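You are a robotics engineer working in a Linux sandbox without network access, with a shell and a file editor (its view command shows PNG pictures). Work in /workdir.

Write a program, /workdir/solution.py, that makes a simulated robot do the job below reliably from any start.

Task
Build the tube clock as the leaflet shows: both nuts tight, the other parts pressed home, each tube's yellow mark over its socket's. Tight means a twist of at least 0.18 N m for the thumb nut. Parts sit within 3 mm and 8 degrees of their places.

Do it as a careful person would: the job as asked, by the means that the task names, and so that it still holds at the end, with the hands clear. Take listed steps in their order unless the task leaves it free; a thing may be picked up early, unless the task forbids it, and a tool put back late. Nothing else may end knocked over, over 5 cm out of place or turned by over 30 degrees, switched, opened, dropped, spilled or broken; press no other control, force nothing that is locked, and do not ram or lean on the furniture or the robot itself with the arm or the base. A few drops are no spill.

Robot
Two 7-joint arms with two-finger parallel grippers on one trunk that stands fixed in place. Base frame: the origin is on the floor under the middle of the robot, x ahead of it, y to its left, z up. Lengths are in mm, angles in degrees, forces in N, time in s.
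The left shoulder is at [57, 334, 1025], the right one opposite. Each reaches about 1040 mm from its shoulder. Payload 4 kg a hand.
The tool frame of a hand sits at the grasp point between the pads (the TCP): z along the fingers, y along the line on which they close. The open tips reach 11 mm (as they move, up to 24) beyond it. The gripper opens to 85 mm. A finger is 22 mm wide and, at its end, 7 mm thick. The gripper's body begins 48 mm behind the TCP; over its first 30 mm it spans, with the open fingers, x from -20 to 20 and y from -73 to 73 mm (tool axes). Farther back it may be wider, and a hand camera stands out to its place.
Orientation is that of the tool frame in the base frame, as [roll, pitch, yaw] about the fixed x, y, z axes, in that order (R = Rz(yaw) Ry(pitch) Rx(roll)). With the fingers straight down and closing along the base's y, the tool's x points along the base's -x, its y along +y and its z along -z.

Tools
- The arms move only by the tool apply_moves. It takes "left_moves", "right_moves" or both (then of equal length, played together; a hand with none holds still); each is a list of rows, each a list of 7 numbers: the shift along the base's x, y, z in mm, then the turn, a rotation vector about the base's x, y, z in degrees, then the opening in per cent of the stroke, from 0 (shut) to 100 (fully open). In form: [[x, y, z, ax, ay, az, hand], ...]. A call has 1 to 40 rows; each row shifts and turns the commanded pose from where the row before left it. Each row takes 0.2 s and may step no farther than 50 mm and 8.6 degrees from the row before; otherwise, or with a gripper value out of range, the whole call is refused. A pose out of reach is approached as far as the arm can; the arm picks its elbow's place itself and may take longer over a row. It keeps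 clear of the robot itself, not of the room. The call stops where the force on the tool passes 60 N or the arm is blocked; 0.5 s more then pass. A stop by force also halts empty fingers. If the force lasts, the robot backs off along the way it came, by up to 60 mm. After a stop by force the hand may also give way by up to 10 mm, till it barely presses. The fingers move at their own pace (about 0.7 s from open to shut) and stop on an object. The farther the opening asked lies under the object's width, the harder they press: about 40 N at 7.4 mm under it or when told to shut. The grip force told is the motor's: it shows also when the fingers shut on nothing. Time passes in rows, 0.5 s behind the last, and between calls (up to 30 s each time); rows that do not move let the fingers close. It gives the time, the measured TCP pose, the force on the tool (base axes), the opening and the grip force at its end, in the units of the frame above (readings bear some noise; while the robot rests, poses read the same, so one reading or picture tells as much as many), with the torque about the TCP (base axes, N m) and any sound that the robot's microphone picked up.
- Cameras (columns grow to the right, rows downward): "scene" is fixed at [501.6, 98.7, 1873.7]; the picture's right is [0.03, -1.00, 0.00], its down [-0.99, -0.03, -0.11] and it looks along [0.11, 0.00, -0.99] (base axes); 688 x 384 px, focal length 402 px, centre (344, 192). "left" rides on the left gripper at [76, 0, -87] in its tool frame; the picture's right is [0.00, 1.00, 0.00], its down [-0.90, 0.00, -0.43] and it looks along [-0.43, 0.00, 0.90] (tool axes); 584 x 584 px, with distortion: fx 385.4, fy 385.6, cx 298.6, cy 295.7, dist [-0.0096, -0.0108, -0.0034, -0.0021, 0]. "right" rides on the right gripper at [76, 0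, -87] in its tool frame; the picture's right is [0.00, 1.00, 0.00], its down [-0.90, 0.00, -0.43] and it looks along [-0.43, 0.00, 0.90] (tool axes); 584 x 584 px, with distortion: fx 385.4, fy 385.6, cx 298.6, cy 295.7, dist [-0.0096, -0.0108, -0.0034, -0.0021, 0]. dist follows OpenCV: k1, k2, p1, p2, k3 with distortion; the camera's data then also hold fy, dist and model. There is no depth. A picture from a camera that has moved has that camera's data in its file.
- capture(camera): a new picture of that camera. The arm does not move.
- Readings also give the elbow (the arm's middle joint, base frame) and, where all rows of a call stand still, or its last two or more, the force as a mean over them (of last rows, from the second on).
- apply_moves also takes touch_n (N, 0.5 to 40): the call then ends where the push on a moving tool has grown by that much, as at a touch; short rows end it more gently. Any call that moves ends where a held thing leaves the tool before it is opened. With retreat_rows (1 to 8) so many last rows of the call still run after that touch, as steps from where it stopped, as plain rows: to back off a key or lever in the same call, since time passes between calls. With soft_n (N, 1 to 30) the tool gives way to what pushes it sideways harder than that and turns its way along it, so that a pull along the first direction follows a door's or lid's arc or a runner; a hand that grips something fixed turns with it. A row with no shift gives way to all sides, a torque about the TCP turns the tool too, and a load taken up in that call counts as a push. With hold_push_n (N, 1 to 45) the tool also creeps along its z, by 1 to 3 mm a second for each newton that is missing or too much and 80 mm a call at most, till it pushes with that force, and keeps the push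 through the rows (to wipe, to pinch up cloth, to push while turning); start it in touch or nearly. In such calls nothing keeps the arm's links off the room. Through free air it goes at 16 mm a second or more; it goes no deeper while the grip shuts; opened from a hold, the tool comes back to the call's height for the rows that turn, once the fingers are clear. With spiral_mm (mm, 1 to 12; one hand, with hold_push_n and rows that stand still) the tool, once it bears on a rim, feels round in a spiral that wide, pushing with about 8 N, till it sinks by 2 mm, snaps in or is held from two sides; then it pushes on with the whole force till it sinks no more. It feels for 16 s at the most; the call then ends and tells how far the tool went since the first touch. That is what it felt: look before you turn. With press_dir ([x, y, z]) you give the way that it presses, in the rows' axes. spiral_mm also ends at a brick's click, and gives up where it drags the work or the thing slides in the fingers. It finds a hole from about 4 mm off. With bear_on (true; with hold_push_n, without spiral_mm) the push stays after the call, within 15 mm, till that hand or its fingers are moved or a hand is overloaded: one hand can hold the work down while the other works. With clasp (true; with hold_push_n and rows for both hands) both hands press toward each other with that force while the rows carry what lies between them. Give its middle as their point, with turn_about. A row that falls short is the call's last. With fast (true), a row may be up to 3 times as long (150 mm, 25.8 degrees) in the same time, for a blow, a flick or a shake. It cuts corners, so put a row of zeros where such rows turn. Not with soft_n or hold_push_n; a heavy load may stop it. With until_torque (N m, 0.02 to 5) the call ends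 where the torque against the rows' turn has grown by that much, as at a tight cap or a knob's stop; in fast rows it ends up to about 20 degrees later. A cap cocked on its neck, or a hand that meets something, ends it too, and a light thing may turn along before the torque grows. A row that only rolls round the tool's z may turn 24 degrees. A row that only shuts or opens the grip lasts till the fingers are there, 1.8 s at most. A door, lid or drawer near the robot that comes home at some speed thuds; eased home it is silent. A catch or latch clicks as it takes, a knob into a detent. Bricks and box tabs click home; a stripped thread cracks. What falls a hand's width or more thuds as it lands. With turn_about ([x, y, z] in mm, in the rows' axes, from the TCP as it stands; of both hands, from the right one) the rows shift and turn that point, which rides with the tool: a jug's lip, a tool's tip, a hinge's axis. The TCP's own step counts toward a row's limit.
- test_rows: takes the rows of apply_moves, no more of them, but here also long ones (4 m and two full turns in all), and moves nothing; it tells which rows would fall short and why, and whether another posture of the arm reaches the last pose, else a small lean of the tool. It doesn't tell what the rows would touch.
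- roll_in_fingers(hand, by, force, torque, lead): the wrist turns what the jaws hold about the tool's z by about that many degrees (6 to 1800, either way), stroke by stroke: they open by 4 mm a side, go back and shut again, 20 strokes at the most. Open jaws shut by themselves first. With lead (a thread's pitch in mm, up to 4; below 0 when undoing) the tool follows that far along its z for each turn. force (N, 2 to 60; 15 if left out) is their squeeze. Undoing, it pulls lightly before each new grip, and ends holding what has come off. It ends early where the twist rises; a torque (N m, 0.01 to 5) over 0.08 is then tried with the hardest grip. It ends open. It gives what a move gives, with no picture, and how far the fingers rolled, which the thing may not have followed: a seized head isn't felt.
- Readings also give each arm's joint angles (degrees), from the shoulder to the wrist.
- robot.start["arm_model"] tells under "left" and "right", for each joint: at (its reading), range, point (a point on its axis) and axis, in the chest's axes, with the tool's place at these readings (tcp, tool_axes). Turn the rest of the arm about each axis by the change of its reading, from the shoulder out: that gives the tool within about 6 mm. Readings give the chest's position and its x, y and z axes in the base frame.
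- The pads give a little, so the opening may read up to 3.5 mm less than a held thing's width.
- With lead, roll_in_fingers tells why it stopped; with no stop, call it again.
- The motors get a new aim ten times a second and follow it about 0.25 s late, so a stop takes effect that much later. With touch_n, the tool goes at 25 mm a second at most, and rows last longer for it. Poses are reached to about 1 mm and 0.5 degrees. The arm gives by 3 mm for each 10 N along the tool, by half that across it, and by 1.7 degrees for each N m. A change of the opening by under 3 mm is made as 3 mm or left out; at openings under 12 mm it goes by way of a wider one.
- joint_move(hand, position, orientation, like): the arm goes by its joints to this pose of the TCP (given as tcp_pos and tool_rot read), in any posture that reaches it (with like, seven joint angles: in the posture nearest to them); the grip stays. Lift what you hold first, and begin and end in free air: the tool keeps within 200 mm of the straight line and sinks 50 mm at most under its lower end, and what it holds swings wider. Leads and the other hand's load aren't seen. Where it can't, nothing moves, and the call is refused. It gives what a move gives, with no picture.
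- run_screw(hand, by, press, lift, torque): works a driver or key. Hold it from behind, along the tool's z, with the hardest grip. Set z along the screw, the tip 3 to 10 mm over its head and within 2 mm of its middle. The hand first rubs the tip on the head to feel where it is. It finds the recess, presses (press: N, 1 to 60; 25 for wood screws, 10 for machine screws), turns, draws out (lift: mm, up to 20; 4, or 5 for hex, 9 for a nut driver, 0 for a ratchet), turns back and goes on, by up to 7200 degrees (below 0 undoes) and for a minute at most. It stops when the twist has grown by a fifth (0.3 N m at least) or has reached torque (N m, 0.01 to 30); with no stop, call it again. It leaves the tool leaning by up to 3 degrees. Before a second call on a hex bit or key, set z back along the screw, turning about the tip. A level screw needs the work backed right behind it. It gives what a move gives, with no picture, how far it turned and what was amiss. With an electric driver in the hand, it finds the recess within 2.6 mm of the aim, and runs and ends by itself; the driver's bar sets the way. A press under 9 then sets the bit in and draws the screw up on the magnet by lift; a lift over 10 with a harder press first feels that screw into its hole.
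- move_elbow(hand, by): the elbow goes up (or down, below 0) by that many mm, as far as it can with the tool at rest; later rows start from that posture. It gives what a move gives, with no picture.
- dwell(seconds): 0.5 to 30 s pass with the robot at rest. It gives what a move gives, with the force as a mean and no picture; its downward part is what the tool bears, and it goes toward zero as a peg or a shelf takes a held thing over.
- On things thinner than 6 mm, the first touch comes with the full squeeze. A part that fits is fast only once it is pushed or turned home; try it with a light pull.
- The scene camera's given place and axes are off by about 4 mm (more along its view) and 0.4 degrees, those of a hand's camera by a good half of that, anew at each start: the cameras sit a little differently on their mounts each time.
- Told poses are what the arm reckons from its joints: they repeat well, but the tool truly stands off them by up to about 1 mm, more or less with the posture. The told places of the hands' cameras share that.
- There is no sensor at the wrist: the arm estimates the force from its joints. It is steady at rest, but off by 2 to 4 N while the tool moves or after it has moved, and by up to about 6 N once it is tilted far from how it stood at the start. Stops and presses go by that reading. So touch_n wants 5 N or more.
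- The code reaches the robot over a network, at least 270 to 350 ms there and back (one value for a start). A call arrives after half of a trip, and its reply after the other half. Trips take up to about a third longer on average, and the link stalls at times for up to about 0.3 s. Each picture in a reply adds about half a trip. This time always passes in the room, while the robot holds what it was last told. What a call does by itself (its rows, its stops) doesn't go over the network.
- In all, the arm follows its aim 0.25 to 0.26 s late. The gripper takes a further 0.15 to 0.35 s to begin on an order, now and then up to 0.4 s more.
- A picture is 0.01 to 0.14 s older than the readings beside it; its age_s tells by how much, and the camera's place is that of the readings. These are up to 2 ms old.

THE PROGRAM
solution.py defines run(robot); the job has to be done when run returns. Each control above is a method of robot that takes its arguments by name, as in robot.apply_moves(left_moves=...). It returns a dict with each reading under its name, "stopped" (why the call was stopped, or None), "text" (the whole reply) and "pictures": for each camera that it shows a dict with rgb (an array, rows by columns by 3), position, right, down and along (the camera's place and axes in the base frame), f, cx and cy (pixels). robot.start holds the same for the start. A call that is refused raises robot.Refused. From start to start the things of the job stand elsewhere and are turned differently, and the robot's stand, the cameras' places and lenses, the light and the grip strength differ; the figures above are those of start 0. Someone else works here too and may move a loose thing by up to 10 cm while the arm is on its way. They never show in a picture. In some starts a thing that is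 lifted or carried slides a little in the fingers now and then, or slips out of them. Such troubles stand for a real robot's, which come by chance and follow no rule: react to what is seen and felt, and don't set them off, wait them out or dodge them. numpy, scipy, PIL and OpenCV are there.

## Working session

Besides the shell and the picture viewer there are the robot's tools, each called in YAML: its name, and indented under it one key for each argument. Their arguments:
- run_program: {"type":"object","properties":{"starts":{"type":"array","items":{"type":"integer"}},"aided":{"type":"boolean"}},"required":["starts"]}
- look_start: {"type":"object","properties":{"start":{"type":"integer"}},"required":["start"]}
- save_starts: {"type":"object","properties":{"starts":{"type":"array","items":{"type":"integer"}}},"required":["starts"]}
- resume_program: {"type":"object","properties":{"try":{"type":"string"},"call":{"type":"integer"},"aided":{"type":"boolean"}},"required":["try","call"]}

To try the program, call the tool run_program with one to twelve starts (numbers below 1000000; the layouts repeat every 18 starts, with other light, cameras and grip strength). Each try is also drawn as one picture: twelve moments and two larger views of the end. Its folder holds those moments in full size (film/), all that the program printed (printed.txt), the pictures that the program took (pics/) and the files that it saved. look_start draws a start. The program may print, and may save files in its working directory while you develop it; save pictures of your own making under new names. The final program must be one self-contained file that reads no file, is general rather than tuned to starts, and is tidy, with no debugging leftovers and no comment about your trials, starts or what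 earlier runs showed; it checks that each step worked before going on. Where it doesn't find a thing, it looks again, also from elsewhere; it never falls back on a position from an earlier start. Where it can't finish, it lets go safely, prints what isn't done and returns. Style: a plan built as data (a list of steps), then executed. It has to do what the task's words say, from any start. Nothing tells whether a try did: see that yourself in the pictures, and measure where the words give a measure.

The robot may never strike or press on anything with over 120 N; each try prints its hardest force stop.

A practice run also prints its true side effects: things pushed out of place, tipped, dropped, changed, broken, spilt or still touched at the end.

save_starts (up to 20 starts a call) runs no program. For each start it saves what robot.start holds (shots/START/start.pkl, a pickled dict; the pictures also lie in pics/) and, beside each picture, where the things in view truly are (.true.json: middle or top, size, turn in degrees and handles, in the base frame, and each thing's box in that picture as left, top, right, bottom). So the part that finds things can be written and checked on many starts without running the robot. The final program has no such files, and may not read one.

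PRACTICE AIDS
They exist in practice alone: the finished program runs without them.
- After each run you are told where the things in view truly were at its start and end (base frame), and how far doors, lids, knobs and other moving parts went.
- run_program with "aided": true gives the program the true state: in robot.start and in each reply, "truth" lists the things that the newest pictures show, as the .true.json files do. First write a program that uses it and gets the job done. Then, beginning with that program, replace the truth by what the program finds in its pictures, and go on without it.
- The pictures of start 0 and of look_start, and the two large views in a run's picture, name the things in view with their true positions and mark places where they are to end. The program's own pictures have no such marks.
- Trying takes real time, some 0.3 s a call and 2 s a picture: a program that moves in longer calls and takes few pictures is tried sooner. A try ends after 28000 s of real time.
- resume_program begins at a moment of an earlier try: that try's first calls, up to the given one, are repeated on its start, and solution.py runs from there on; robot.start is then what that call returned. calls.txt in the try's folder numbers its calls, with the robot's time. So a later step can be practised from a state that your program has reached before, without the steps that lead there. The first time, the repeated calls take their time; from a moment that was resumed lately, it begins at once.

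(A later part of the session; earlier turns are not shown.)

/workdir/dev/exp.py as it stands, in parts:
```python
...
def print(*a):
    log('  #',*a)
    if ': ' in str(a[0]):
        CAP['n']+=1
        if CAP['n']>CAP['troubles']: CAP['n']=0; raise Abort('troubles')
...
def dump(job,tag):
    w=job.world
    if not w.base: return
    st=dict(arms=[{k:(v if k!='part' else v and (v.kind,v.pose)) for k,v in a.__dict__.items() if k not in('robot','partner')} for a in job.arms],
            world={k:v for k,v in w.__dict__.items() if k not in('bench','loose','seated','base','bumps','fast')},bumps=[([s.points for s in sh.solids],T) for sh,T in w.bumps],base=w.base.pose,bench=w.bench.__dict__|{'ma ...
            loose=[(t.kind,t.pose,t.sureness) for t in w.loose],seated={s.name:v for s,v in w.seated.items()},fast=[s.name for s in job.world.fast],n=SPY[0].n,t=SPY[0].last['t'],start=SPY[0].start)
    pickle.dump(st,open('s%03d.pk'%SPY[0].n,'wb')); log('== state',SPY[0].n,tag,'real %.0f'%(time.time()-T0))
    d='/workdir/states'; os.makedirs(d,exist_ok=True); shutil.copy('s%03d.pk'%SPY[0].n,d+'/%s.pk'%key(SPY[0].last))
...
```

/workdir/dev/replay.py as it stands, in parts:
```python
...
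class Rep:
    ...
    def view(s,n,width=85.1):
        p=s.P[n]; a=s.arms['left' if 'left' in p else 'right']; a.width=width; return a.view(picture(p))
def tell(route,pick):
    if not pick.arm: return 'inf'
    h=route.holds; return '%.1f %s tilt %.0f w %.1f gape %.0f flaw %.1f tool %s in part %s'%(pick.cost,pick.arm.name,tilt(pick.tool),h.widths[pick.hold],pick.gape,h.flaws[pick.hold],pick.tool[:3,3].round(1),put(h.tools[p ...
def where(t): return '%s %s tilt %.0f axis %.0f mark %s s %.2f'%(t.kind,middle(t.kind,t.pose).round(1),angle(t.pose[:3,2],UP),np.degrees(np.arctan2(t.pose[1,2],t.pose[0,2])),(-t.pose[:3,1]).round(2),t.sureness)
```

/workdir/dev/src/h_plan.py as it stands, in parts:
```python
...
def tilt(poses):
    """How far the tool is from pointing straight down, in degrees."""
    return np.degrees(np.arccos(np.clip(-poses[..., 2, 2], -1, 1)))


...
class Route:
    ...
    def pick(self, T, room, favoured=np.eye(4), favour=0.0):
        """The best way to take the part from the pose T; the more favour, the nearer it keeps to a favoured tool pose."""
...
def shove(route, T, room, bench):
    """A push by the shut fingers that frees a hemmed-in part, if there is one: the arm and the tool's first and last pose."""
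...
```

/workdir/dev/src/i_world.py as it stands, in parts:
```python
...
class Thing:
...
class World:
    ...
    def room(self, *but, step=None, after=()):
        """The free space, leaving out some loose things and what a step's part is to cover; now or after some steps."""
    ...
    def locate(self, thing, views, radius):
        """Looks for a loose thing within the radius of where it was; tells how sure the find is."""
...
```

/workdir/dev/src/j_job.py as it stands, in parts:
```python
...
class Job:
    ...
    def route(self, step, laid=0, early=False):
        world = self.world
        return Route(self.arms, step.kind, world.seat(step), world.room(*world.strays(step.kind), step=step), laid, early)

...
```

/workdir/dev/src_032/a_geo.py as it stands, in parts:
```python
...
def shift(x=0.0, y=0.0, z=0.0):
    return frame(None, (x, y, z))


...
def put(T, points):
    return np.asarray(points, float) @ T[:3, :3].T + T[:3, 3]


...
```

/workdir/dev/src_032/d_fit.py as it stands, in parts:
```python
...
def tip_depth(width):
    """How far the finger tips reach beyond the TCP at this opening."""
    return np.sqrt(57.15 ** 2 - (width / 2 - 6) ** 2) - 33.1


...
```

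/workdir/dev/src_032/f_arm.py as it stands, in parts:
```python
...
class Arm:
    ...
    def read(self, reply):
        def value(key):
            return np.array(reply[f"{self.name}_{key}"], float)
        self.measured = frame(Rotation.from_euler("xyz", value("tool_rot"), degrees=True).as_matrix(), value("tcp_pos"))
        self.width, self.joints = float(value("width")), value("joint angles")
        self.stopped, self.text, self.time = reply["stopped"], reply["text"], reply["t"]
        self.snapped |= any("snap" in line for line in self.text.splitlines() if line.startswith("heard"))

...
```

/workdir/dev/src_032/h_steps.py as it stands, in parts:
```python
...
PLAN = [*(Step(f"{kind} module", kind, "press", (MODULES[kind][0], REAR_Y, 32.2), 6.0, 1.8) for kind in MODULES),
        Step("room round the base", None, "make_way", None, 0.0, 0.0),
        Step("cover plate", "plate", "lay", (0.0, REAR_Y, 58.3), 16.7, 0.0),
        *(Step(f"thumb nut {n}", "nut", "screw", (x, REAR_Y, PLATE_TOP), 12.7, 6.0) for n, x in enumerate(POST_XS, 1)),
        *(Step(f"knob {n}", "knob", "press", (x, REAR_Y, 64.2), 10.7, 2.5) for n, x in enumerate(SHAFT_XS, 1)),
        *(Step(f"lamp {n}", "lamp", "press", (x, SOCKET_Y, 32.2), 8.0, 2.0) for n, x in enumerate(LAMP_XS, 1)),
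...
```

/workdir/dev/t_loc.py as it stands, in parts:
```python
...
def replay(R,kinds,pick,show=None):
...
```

View /workdir/pics/b.png

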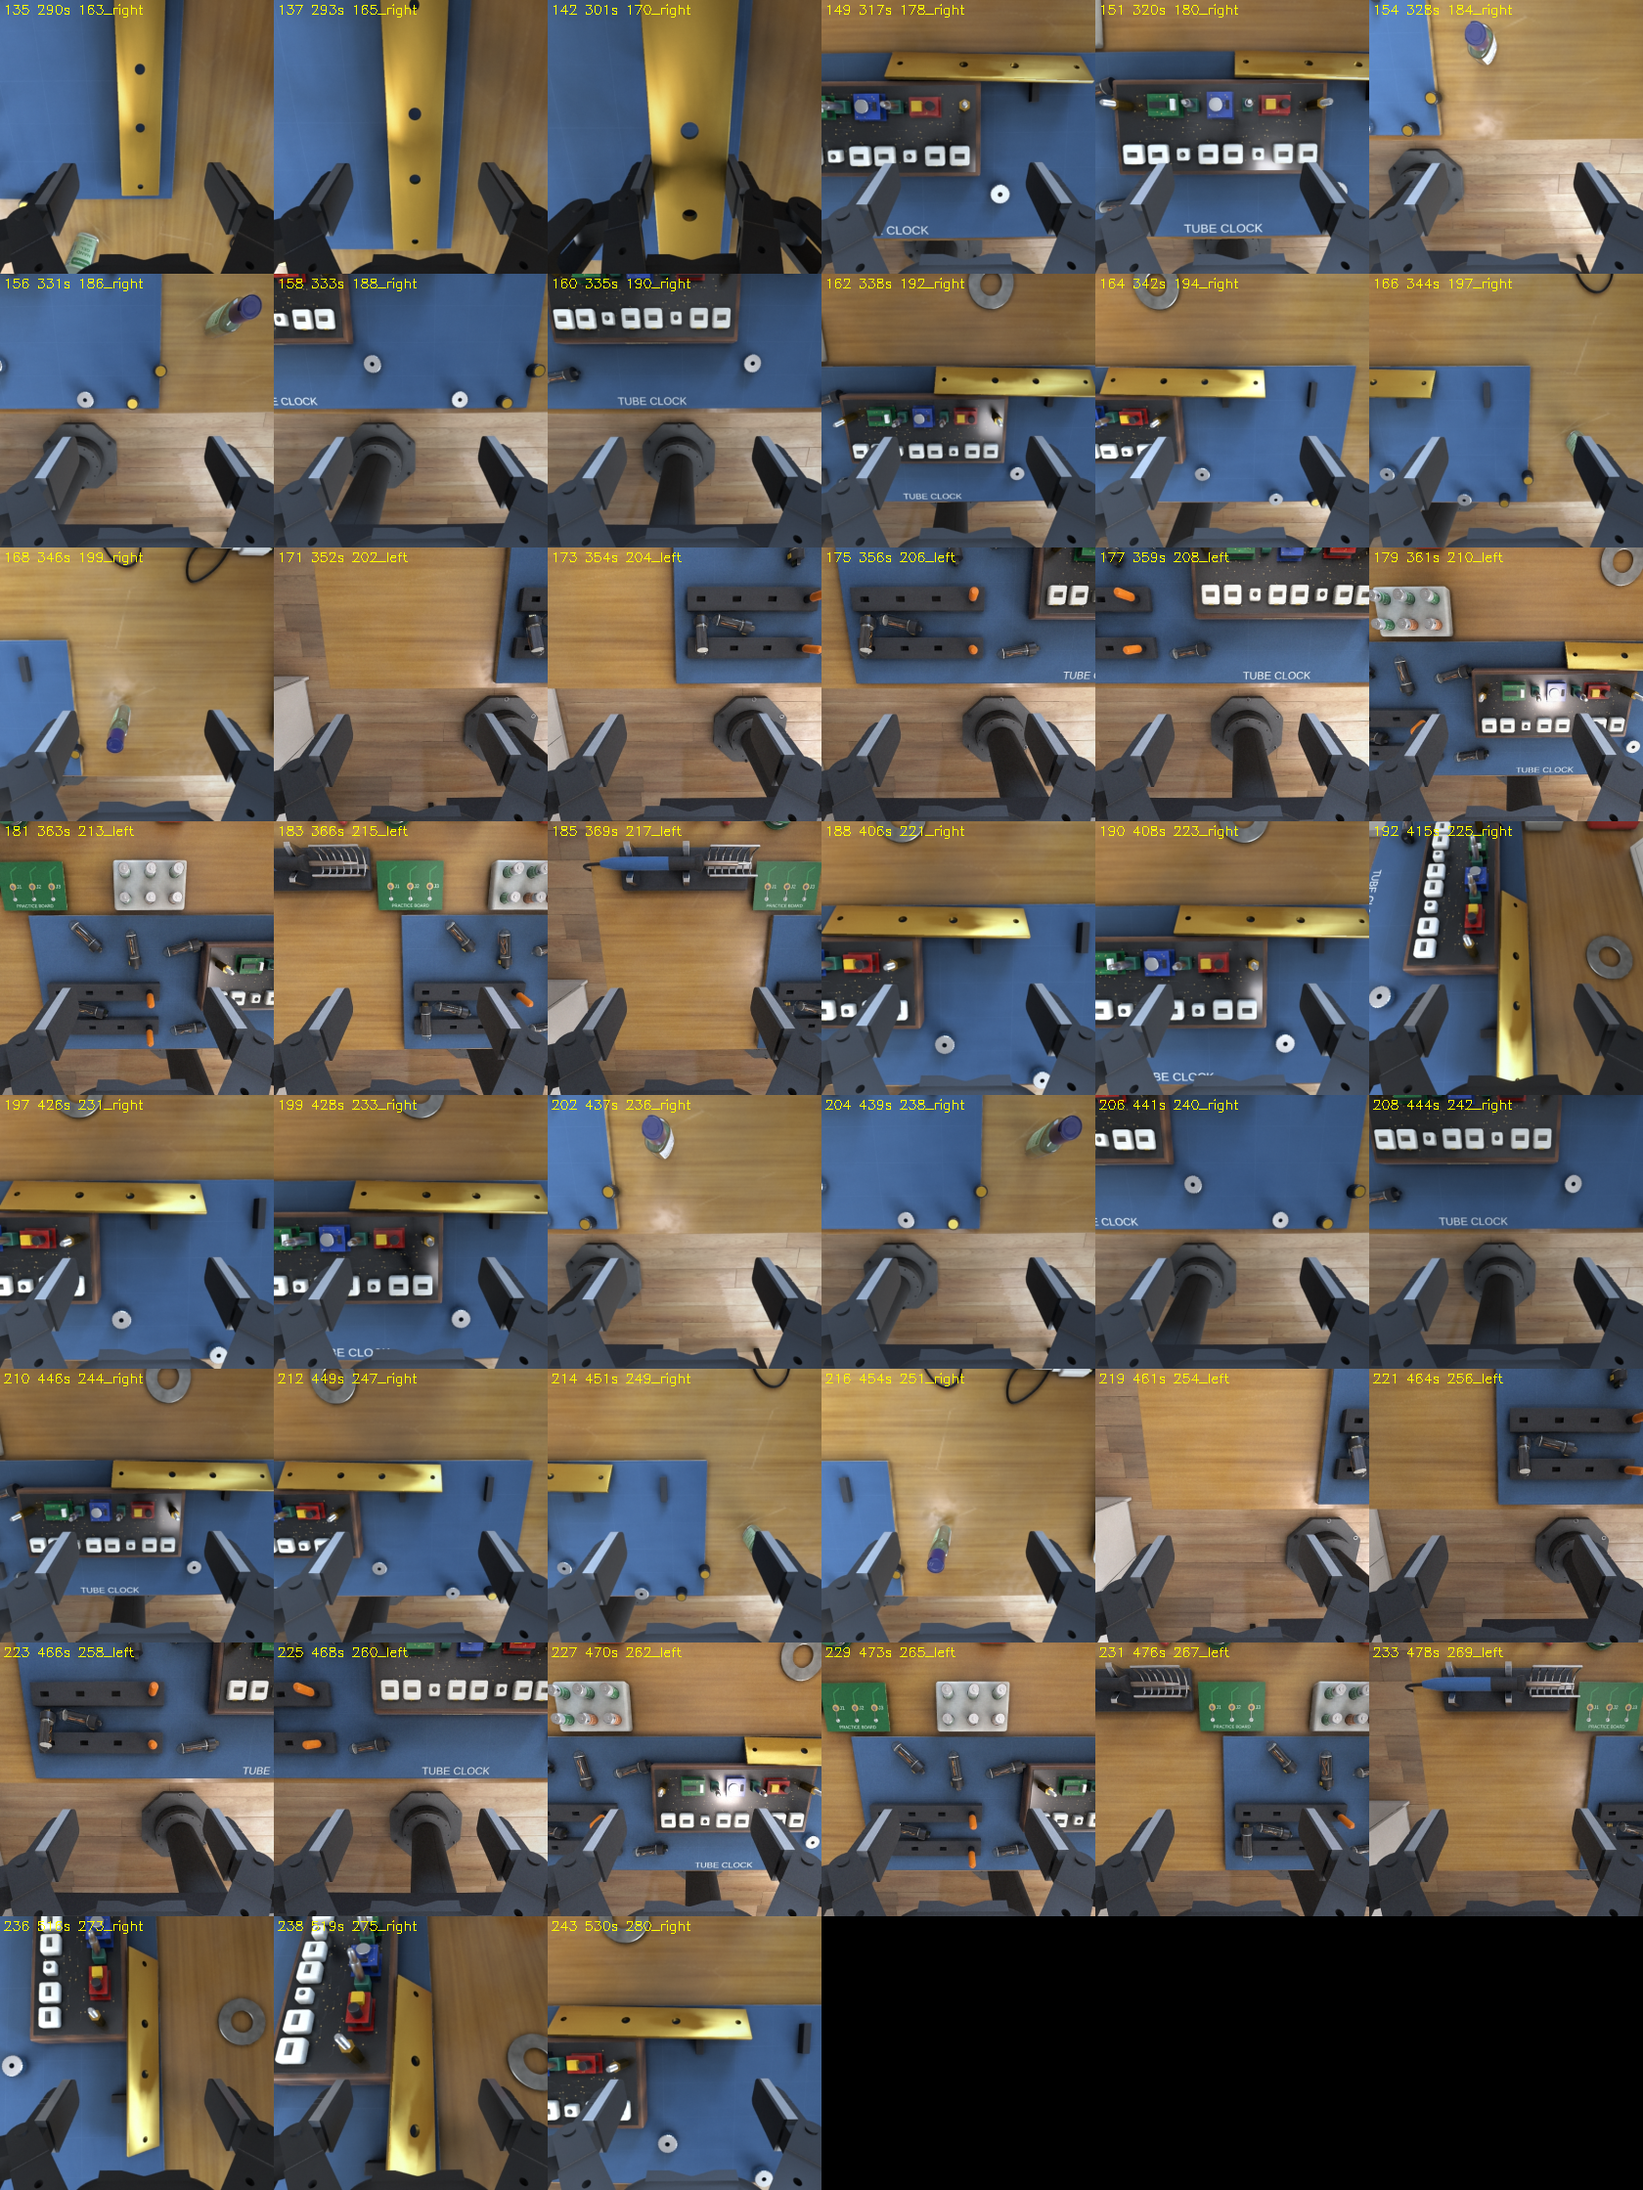

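View /workdir/pics/a.png

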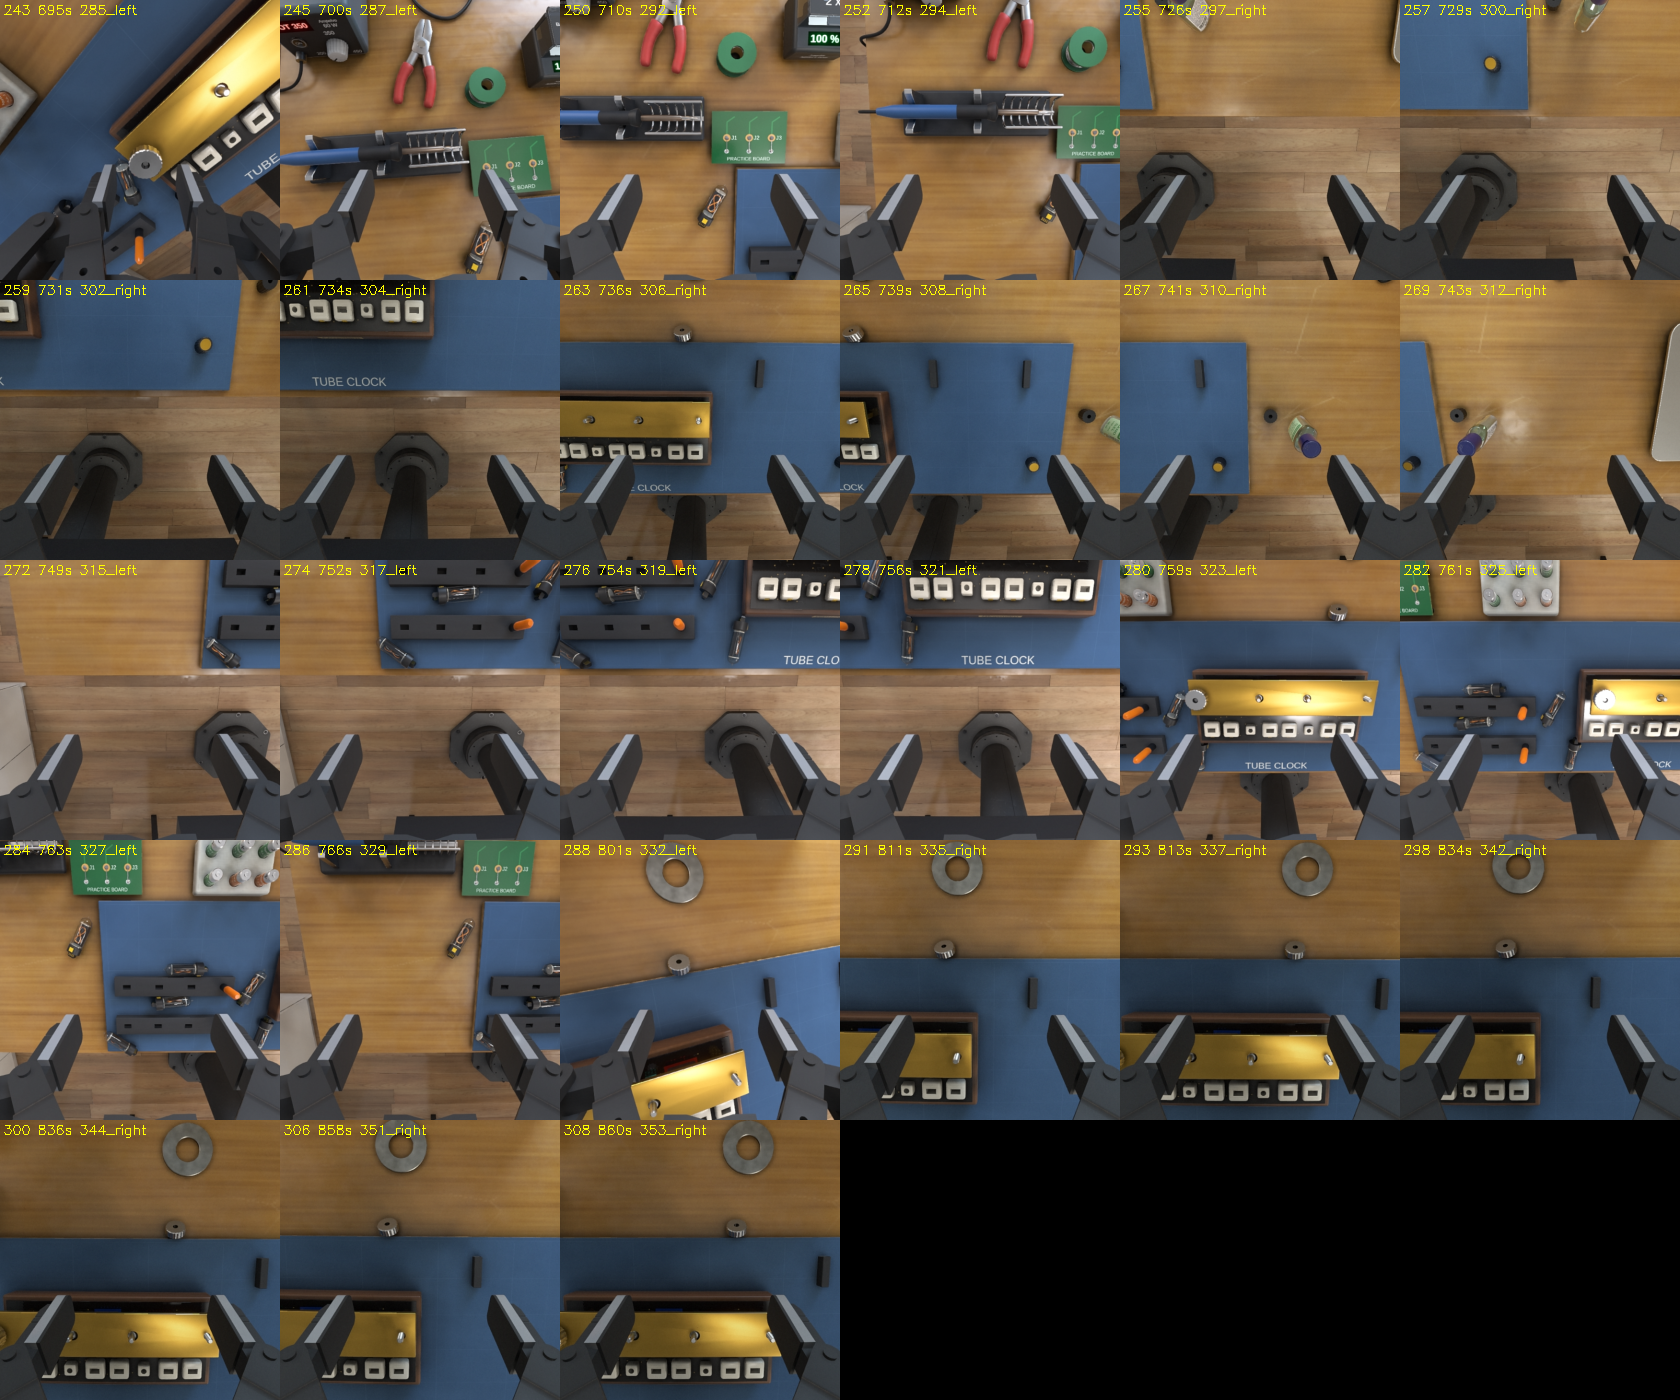

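```bash
cd /workdir && python3 dev/caps.py 034_start85 325 385 6 280 | cut -c1-70; cp pics/a.png pics/b.png; python3 dev/caps.py 032_start76 238 300 6 280 | cut -c1-70; python3 -c "
import cv2,numpy as np
cv2.imwrite('/workdir/pics/a.png',np.vstack([cv2.imread('/workdir/pics/b.png'),cv2.imread('/workdir/pics/a.png')]))"; grep -l "plate isn't in the" runs/*/log.txt runs/*/printed.txt 2>/dev/null; cat dev/src/d_fit.py dev/src/d_look.py
```

```text
265 265
148 333.1 179_right.png [717.8, -211.2, 985.7]
150 335.5 181_right.png [716.5, -171.7, 934.6]
155 344.4 186_right.png [718.1, -171.8, 919.9]
163 366.3 195_right.png [696.5, -267.9, 1012.4]
165 368.7 197_right.png [694.7, -175.5, 1009.6]
167 374.5 200_right.png [717.2, -210.5, 985.8]
169 376.6 202_right.png [714.2, -171.6, 935.3]
250 250
116 245.9 142_right.png [664.6, -306.9, 976.7]
118 248.1 144_right.png [665.3, -346.3, 925.1]
123 255.8 149_right.png [666.5, -346.0, 909.6]
130 269.5 157_right.png [640.5, -267.1, 1010.2]
132 272.2 159_right.png [641.4, -179.3, 1010.2]
134 278.3 162_right.png [664.7, -233.2, 976.0]
136 280.5 164_right.png [663.2, -193.2, 923.3]
141 288.4 169_right.png [662.6, -194.3, 909.6]
144 298.5 173_right.png [637.6, 75.1, 963.0]
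145 299.4 174_left.png [638.1, 245.2, 939.2]
runs/030_start44/log.txt
runs/032_start76/printed.txt
runs/034_start85/printed.txt
runs/034_start86/printed.txt
# ---------------------------------------------------------------- fitting shapes to pictures

def firmness(sigmas, R=np.eye(3)):
    """The weight matrix of a pose that is known to within these spreads (mm, degrees) along the axes R."""
    A = np.kron(np.eye(2), R[:3, :3])
    return A @ np.diag(np.asarray(sigmas, float) ** -2) @ A.T


def edge_terms(shape, T, view, reach, spacing, screens=()):
    """How the shape's edges at pose T miss those in the picture: slopes, misses (pixels) and weights."""
    points, along = shape.outline(put(inv(T), view.eye), spacing)
    points, along = put(T, points), along @ T[:3, :3].T
    seen = ~hidden(points, view.eye, [*screens, *view.screens])
    points, found, normal, weight = edge_matches(view, points[seen], along[seen], reach)
    uv = view.pixel(points)
    slope = np.stack([((view.pixel(points + 0.01 * e) - uv) * normal).sum(1) * 100 for e in np.eye(3)], 1)
    return np.c_[slope, np.radians(np.cross(points - T[:3, 3], slope))], ((found - uv) * normal).sum(1), weight


def fit_edges(shape, T, views, prior, reaches=(4, 3, 2, 2), spacing=1.2, screens=()):
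    """Draws the shape onto the pictures' edges. Gives the pose and the share of its edges that were met."""
    anchor, met = T, 0.0
    for reach in reaches if views else ():
        J, miss, weight = map(np.concatenate, zip(*(edge_terms(shape, T, v, reach, spacing, screens) for v in views)))
        if len(miss) < 12:
            return T, 0.0
        step = np.zeros(6)
        for width in (0.6, 0.4, 0.3):
            w = weight / (1 + ((miss - J @ step) / (width * reach)) ** 2) ** 2
            step = np.linalg.solve(J.T @ (J * w[:, None]) + prior, J.T @ (w * miss) - prior @ gap(anchor, T))
        T = nudged(T, step)
        met = float(np.mean((np.abs(miss - J @ step) < 0.8) * weight))
    return T, met


def edge_sweep(shape, T, view, offsets, spacing=1.5):
    """For each shift of the shape, how strong the picture's edges are along its outline."""
    points, along = shape.outline(put(inv(T), view.eye), spacing)
    points, along = put(T, points), along @ T[:3, :3].T
    seen = view.shows(view.pixel(points))
    if not seen.any():
        return np.zeros(len(offsets))
    points, along = points[seen], along[seen]
    normal = unit(view.pixel(points + 0.5 * along) - view.pixel(points))[:, ::-1] * [1, -1]
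    strengths = []
    for first in range(0, len(offsets), 500):
        uv = view.pixel(points + offsets[first:first + 500, None])
        slope = np.linalg.norm(sample(view.smooth, uv + normal) - sample(view.smooth, uv - normal), axis=2)
        strengths.append(np.sqrt(np.minimum(slope, 60)).mean(1))
    return np.concatenate(strengths)


# ---------------------------------------------------------------- the hand

MOUNT = frame(np.array([[0, 1, 0], [-0.9031, 0, -0.4294], [-0.4294, 0, 0.9031]]).T, (75.7, 0, -87))
STROKE = 85.0


def tip_depth(width):
    """How far the finger tips reach beyond the TCP at this opening."""
    return np.sqrt(57.15 ** 2 - (width / 2 - 6) ** 2) - 33.1


def pads(width):
    """The two finger pads as the hand's camera sees them, in the tool frame."""
    tip, arc = tip_depth(width), np.radians(np.linspace(0, 90, 5))
    rim = [(11, tip - 37.5)] + list(zip(6.3 + 4.7 * np.cos(arc), tip - 4.7 + 4.7 * np.sin(arc)))
    solids = []
    for side in (-1, 1):
        def span(a, b):
            return sorted((side * (width / 2 + a), side * (width / 2 + b)))
        solids += [Solid([(s * x, y, z) for x, z in rim for s in (-1, 1) for y in span(*layer)], "black")
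                   for layer in ((0, 1.5), (1.5, 6.55))]
        solids += [box(13.5, span(1.5, 30), (tip - 70, tip - 39), "black", False),
                   box(6.5, span(6.7, 13), (tip - 45, tip - 8), "black", False)]
    return Shape(solids)


def hand_shape(width):
    """The gripper's fingers and palm at this opening, in the tool frame."""
    tip, solids = tip_depth(width), [box(20, 38, (-80, -48), "black", False)]
    for side in (-1, 1):
        def slab(half, *corners):
            return Solid([(x, side * y, z) for x in (-half, half) for y, z in corners], "black", False)
        y = width / 2
        solids += [slab(11.3, (y, tip), (y + 7, tip), (y, tip - 38), (y + 7, tip - 38)),
                   slab(7, (y + 7, tip - 2), (y + 13.5, tip - 8), (y + 7, tip - 42), (y + 15, tip - 42)),
                   slab(14, (y + 1, tip - 38), (y + 15, tip - 38), (y + 1, tip - 56), (y + 31, tip - 52), (y + 31, tip - 62)),
                   slab(20, (y + 1, tip - 46), (y + 12, tip - 46), (y + 14, tip - 54), (6, -84), (20, -88)),
                   slab(14, (y + 19, tip - 54), (y + 31, tip - 54), (y / 2 + 40, -98), (y / 2 + 52, -92))]
    return Shape(solids)


def find_mount(pictures, width):
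    """The camera's pose in the tool frame, from the open fingers, which stay put from picture to picture."""
    views, shape, T = [View(p, MOUNT) for p in pictures], pads(width), np.eye(4)
    mean = View(dict(pictures[0], rgb=np.mean([p["rgb"] for p in pictures], 0).astype(np.uint8)), MOUNT)
    offsets = lattice(np.arange(-10, 10.1, 0.5), np.arange(-10, 10.1, 0.5), np.arange(-10, 10.1, 1.25))
    offsets = offsets @ MOUNT[:3, :3].T
    T[:3, 3] = offsets[edge_sweep(shape, T, mean, offsets).argmax()]
    T, _ = fit_edges(shape, T, views, firmness([4, 4, 4, 0.1, 0.1, 0.1]), (3, 2, 2, 2), 1.0)
    return inv(T) @ MOUNT

# ---------------------------------------------------------------- colours

MAT, WOOD = (62, 83, 115), (157, 117, 77)
# For each material: how often it shows a gloss, and its colours with their darkest and lightest shade.
MATERIALS = {
    "mat": (0.1, [(MAT, 0.6, 1.3), (MAT, 0.8, 1.2), (MAT, 0.25, 0.9)]),
    "wood": (0.2, [(WOOD, 0.6, 1.3), (WOOD, 0.8, 1.2), (WOOD, 0.2, 0.9), ((135, 106, 80), 0.5, 1.4)]),
    "black": (0.25, [((55, 55, 59), 0.1, 1.6)]),
    "hole": (0.1, [((70, 68, 66), 0.1, 3.0), ((75, 82, 95), 0.2, 2.0)]),
    "white": (0.1, [((233, 227, 224), 0.25, 1.6)]),
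    "silver": (0.1, [((190, 190, 194), 0.3, 2.5), ((190, 190, 194), 0.08, 1.2), ((170, 155, 145), 0.3, 1.5)]),
    "mica": (0.1, [((150, 147, 145), 0.3, 1.8), ((90, 92, 98), 0.5, 1.6)]),
    "brass": (0.2, [((206, 161, 70), 0.3, 2.5)]),
    "yellow": (0.15, [((213, 166, 52), 0.2, 1.7)]),
    "orange": (0.15, [((205, 103, 33), 0.3, 1.6)]),
    "red": (0.5, [((150, 50, 48), 0.3, 1.6)]),
    "green": (0.5, [((40, 105, 68), 0.12, 1.5)]),
    "navy": (0.5, [((56, 78, 168), 0.12, 1.5)]),
    "brown": (0.2, [((101, 76, 64), 0.2, 1.6)]),
    "smoke": (0.15, [((55, 55, 59), 0.4, 1.8), ((66, 70, 80), 0.4, 1.6), ((90, 76, 62), 0.4, 1.6),
                     ((120, 85, 62), 0.4, 2.5)]),
}
NAMES, EXPLAINED = [*MATERIALS, "ground", "mirror"], 0
BINS, LOWEST, BIN_SIZES = (30, 64, 64), np.array([2.25, -1.0, -1.3]), np.array([0.115, 0.04, 0.05])


def tones(rgb):
    """Brightness, redness and yellowness."""
    r, g, b = np.moveaxis(np.log(np.asarray(rgb, np.float32) + 10), -1, 0)
    return np.stack([g, r - g, g - b], -1)


def colour_bins(rgb):
    cell = np.clip(((tones(rgb) - LOWEST) / BIN_SIZES).astype(np.int32), 0, np.array(BINS) - 1)
    return np.ravel_multi_index(tuple(np.moveaxis(cell, -1, 0)), BINS).astype(np.int32)


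def evidence_table():
    """How much each colour speaks for each material (-1 to 1) and, in further rows, for lying beside it."""
    random, odds = np.random.default_rng(0), {}
    for name, (glossy, colours) in MATERIALS.items():
        picks = random.integers(len(colours), size=60000)
        rgb, dark, light = (np.array(column, float)[picks] for column in zip(*colours))
        shade = np.exp(random.uniform(np.log(dark), np.log(light)))[:, None]
        gloss = (random.random(len(rgb)) < glossy) * np.exp(random.normal(-3.5, 1.6, len(rgb)))
        seen = 255 * ((rgb / 255) ** 2.2 * shade + gloss[:, None]) ** (1 / 2.2) + random.normal(0, 2, rgb.shape)
        if name not in ("mat", "wood"):
            blur = np.maximum(random.uniform(-0.7, 0.45, len(rgb)), 0)[:, None]
            seen += blur * (0.85 * np.array([MAT, MAT, WOOD])[random.integers(3, size=len(rgb))] - seen)
        counts = np.bincount(colour_bins(np.clip(seen, 0, 255)), minlength=np.prod(BINS)).reshape(BINS)
        odds[name] = ndimage.gaussian_filter(counts / len(rgb), 1.0).ravel() + 2e-6
    ground, things = (odds["mat"] + odds["wood"]) / 2, np.mean([odds[name] for name in NAMES[2:-2]], 0)
    ratios = [odds[name] / (things if name in ("mat", "wood") else 0.6 * ground + 0.4 * things) for name in MATERIALS]
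    table = np.tanh(np.log([*ratios, ground / things]) / 2)
    table = np.vstack([table, np.maximum(table[NAMES.index("silver")], np.minimum(table[-1], -0.1))])
    table = np.vstack([table, np.maximum(table[NAMES.index("ground")], -0.6 * table)]).astype(np.float32)
    table[:, EXPLAINED] = np.repeat([0, 0.3], len(NAMES))
    table[NAMES.index("ground"), EXPLAINED] = 0.3
    return table


EVIDENCE = evidence_table()


def colour_gain(rgb, gain, slacks=((0.6, 0.09, 0.11), (0.35, 0.08, 0.1))):
    """The gains, not far from those given, that lend the mat and the table among these pixels their known colours."""
    for slack in slacks:
        seen, steps = tones(rgb * gain), []
        for known in (MAT, WOOD):
            near = (np.abs(seen - tones(known)) < slack).all(1)
            steps += [(near.sum(), np.log(known / np.median(rgb[near] * gain, 0)))] if near.sum() > 60 else []
        if steps:
            gain = gain * np.exp(sum(n ** 0.5 * step for n, step in steps) / sum(n ** 0.5 for n, _ in steps))
    return gain


# ---------------------------------------------------------------- matching shapes by their colours

class Looks:
    """What a shape looks like from all sides: points with the material seen there, and a rim of ground."""

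    INSIDE, RIM = 72, 32

    def __init__(self, shape):
        self.shape = shape
        self.points = np.ones((11 ** 3, 4, self.INSIDE + self.RIM), np.float32)
        self.materials = np.full((11 ** 3, self.INSIDE + self.RIM), -1, np.int32)

    def draw(self, key):
        shape, random = self.shape, np.random.default_rng(key)
        axes = axes_zy(np.array(np.unravel_index(key, (11, 11, 11))) - 5, (0.37, 0.53, 0.76))
        cell, flat = 0.6 + shape.radius / 90, shape.corners @ axes
        u, v = np.meshgrid(*(np.arange(flat[:, k].min() - 4 - cell, flat[:, k].max() + 4 + cell, cell) for k in (0, 1)))
        origins = np.c_[u.ravel(), v.ravel(), np.full(u.size, 500.0)] @ axes.T
        order, material = np.full(u.size, np.inf), np.full(u.size, -1)
        for solid in shape.solids:
            near = np.flatnonzero(np.hypot(*((origins - solid.centre) @ axes[:, :2]).T) < solid.radius)
            depth = solid.entry(origins[near], -axes[None, :, 2]) + {"smoke": 1e3, "clear": 2e3}.get(solid.colour, 0)
            first = depth < order[near]
            order[near[first]] = depth[first]
            material[near[first]] = -1 if solid.colour == "clear" else NAMES.index(solid.colour)
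        away = ndimage.distance_transform_edt(np.isinf(order).reshape(u.shape), cell)
        nearest = ndimage.distance_transform_edt((material < 0).reshape(u.shape), return_indices=True)[1]
        nearest = np.ravel_multi_index(nearest, u.shape).ravel()
        inside = np.flatnonzero(material >= 0)
        inside = inside[np.lexsort((random.random(len(inside)), material[inside]))]
        share = np.cumsum(np.bincount(material[inside])[material[inside]] ** -0.5)
        inside = inside[np.searchsorted(share, (np.arange(self.INSIDE) + 0.5) / self.INSIDE * share[-1])]
        rim = random.choice(np.flatnonzero(np.abs(away - 1.5 - cell) < 0.9 + cell / 2), self.RIM)
        chosen = np.r_[inside, rim]
        self.points[key, :3] = (origins[chosen] - order[nearest[chosen], None] % 1e3 * axes[:, 2]).T
        self.materials[key] = np.r_[material[inside], material[nearest[rim]] + len(NAMES)]

    def scores(self, poses, views, rim=1.0):
        """How well the pictures' colours bear out the shape at each of the poses (-1 to 1); rim weighs the rim."""
        total, count = np.zeros(len(poses)), np.zeros(len(poses))
        weights = np.r_[np.ones(self.INSIDE), np.full(self.RIM, rim)].astype(np.float32)
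        middles = poses[:, :3, :3] @ self.shape.centre + poses[:, :3, 3]
        for view in views:
            margin = -self.shape.radius * view.K[0, 0] / np.linalg.norm(middles - view.eye, axis=1)
            uv = view.pixel(middles)
            shown = np.flatnonzero(((uv > margin[:, None]) & (uv < view.size - margin[:, None])).all(1))
            for some in (shown[k:k + 600] for k in range(0, len(shown), 600)):
                sight = unit(np.einsum("nji,nj->ni", poses[some, :3, :3], view.eye - middles[some]))
                keys = (np.rint(sight * 5).astype(int) + 5) @ (121, 11, 1)
                for key in np.unique(keys[self.materials[keys, 0] < 0]):
                    self.draw(key)
                lens = (view.K @ inv(view.T)[:3] @ poses[some]).astype(np.float32)
                q = lens @ self.points[keys]
                u, v = (np.clip(q[:, k] / np.maximum(q[:, 2], 1) + 0.5, 0, view.size[k] - 1).astype(np.int32) for k in (0, 1))
                bins = view.bins.take(v * view.size[0] + u)
                total[some] += (EVIDENCE.take(self.materials[keys] * EVIDENCE.shape[1] + bins) * (bins >= 0)) @ weights
                count[some] += (bins >= 0) @ weights
        return total / np.maximum(count + 25, weights.sum())

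    def climb(self, T, views, spread, rounds=8, size=300, rim=1.0, axes=np.eye(3)):
        """The best pose near T. The spread (mm and degrees, along the axes) is where the search begins."""
        random, best = np.random.default_rng(1), np.zeros(6)
        mean, width = np.zeros(6), np.array(spread, float)
        middle = put(T, self.shape.centre)
        for _ in range(rounds):
            steps = np.vstack([best, mean, mean + width * random.normal(size=(size, 6))])
            poses = np.tile(np.eye(4), (len(steps), 1, 1))
            poses[:, :3, :3] = Rotation.from_rotvec(steps[:, 3:] @ axes[:3, :3].T, degrees=True).as_matrix() @ T[:3, :3]
            poses[:, :3, 3] = middle + steps[:, :3] @ axes[:3, :3].T - poses[:, :3, :3] @ self.shape.centre
            scores = self.scores(poses, views, rim)
            order = np.argsort(0.003 * ((steps / spread) ** 2).sum(1) - scores)
            best, top = steps[order[0]], steps[order[:size // 12]]
            mean, width = top.mean(0), 0.75 * top.std(0) + 0.25 * width
        return poses[order[0]], float(scores[order[0]])
```

View /workdir/pics/a.png

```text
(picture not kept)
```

```bash
cd /workdir && cat > /tmp/r82.py <<'EOF'
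exec(open('/workdir/dev/replay.py').read())
r=Rep('034_start82',6); w=r.w; w.loose=[t for t in w.loose if t.kind in('rack','tube','lamp','knob')]; w.base.pose[0,3]=685
t=Thing('nut',shift(822,-35,755)); w.loose.append(t); route=r.job.route(PLAN[6]); P=[]
for group in ([291,293],[298,300],[306,308]):
    t.pose,t.sureness=w.locate(t,[r.view(n) for n in group],135); P.append(t.pose); print(where(t),tell(route,route.pick(t.pose,w.room(t))))
    push=shove(route,t.pose,w.room(t),w.bench)
    if push: arm,a,b=push; print('   shove',arm.name,put(a,(0,0,tip_depth(0))).round(1),'tilt %.0f'%tilt(a),(b-a)[:3,3].round(1))
    else: print('   none')
pickle.dump(P,open('/tmp/p82.pk','wb')); print(w.bench.mat.points[::2].round())
EOF
python3 /tmp/r82.py; grep -n -A28 "thumb nut 2" runs/031_start64/log.txt | grep -v "^.*>" | cut -c1-150 | head -50
```

```text
nut [820.2 -34.1 761.1] tilt 49 axis 8 mark [ 0.65  0.05 -0.75] s 0.90 inf
   none
nut [820.2 -33.9 760.7] tilt 49 axis 6 mark [ 0.65 -0.24 -0.72] s 0.88 inf
   none
nut [820.1 -33.9 760.2] tilt 49 axis 5 mark [ 0.64 -0.31 -0.7 ] s 0.92 inf
   none
[[ 551. -356.  750.]
 [ 810. -357.  750.]
 [ 813.  458.  750.]
 [ 554.  459.  750.]]
343:== state 227 thumb nut 2 real 1559
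344-  pick 20.6 left tilt 22 w 25.6 gape 16.0 flaw 0.0 0s
345-228 apply l [780.3, -32.8, 875.9] F [0.3, -0.6, -0.3] w 71.3 0 J [3, 33, -6, 61, -25] t 662
346-  locate 229 nut 8 [-0.4 -0.3 -1.2 -0.9 -7.2 -1.6] 0.98 err [-0.8  0.2 -0. ] tilt 46/50 1s
347-  pick 28.8 left tilt 28 w 25.6 gape 16.0 flaw 0.0 0s
348-230 apply l [815.4, -30.7, 825.8] F [0.0, 0.1, 0.4] w 71.3 0 J [4, 39, -4, 46, -25] t 665
349-  locate 231 nut 8 [ 0.1  0.1 -0.6  6.2 -0.5  3. ] 1.05 err [-0.8  0.1 -0.5] tilt 46/49 1s
350-  pick 30.2 left tilt 29 w 25.6 gape 16.0 flaw 1.4 0s
351-232 apply l [814.2, -30.3, 806.9] F [0.9, -0.6, 1.3] w 41.2 0 J [4, 41, -4, 42, -22] t 669
352-233 apply l touch_n=8 [815.4, -30.3, 781.8] F [-0.2, -0.6, 2.7] M [0.2, -0.13, -0.02] w 41.2 0 J [3, 42, -4, 40, -22] t 670
353-234 apply l [814.4, -30.3, 782.2] F [1.4, -1.1, 1.2] w 26.0 28 J [3, 42, -4, 40, -22] t 672
354-235 apply l [814.0, -30.5, 811.8] F [-1.6, 0.3, 0.1] w 26.0 27 J [4, 41, -4, 43, -22] t 674
355-  grasp [236] [-0.5 -0.  -0.3 -0.   0.1  0. ] 0.52 err [-1.1  0.3  0. ] tilt 39/49 0s
356-  move lay down
357-  pick 4.0 right tilt 25 w 25.6 gape 16.0 flaw 0.0 0s
358-  pick 3.4 right tilt 25 w 25.6 gape 16.0 flaw 0.0 0s
359-  pick 3.2 right tilt 25 w 25.6 gape 16.0 flaw 0.0 0s
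360-  pick 3.5 right tilt 25 w 25.6 gape 16.0 flaw 0.4 0s
361-  pick 1.7 right tilt 25 w 25.6 gape 16.0 flaw 0.0 0s
362-  pick 3.3 right tilt 25 w 25.6 gape 16.0 flaw 0.0 0s
363-  pick 9.8 right tilt 10 w 25.6 gape 16.0 flaw 0.0 0s
364-  pick 9.8 right tilt 10 w 25.6 gape 16.0 flaw 0.0 0s
365-237 apply l [583.5, -142.5, 804.9] F [0.1, 1.2, -0.6] w 26.0 27 J [49, 76, 8, 30, -86] t 682
366-  grasp [238] [-0.1  0.  -0.   0.   0.1  0. ] 0.55 err [-0.8  0.7  0.1] tilt 14/25 0s
367-239 apply l touch_n=8 [583.7, -142.6, 794.9] F [-0.6, 1.0, -0.1] M [0.22, -0.04, -0.26] w 26.0 28 J [49, 76, 8, 30, -87] t 684
368-240 apply l touch_n=5 [583.5, -143.1, 788.1] F [-0.6, 0.2, 1.7] M [0.17, -0.16, -0.18] w 26.0 28 J [49, 75, 7, 29, -87] t 686
370-241 apply l [583.5, -143.1, 788.1] F [-0.5, 0.0, 1.0] w 36.0 0 J [49, 75, 7, 29, -87] t 688
371-242 apply l [583.4, -143.1, 812.8] F [0.1, 0.8, -1.6] w 36.0 0 J [49, 76, 8, 31, -85] t 689
```

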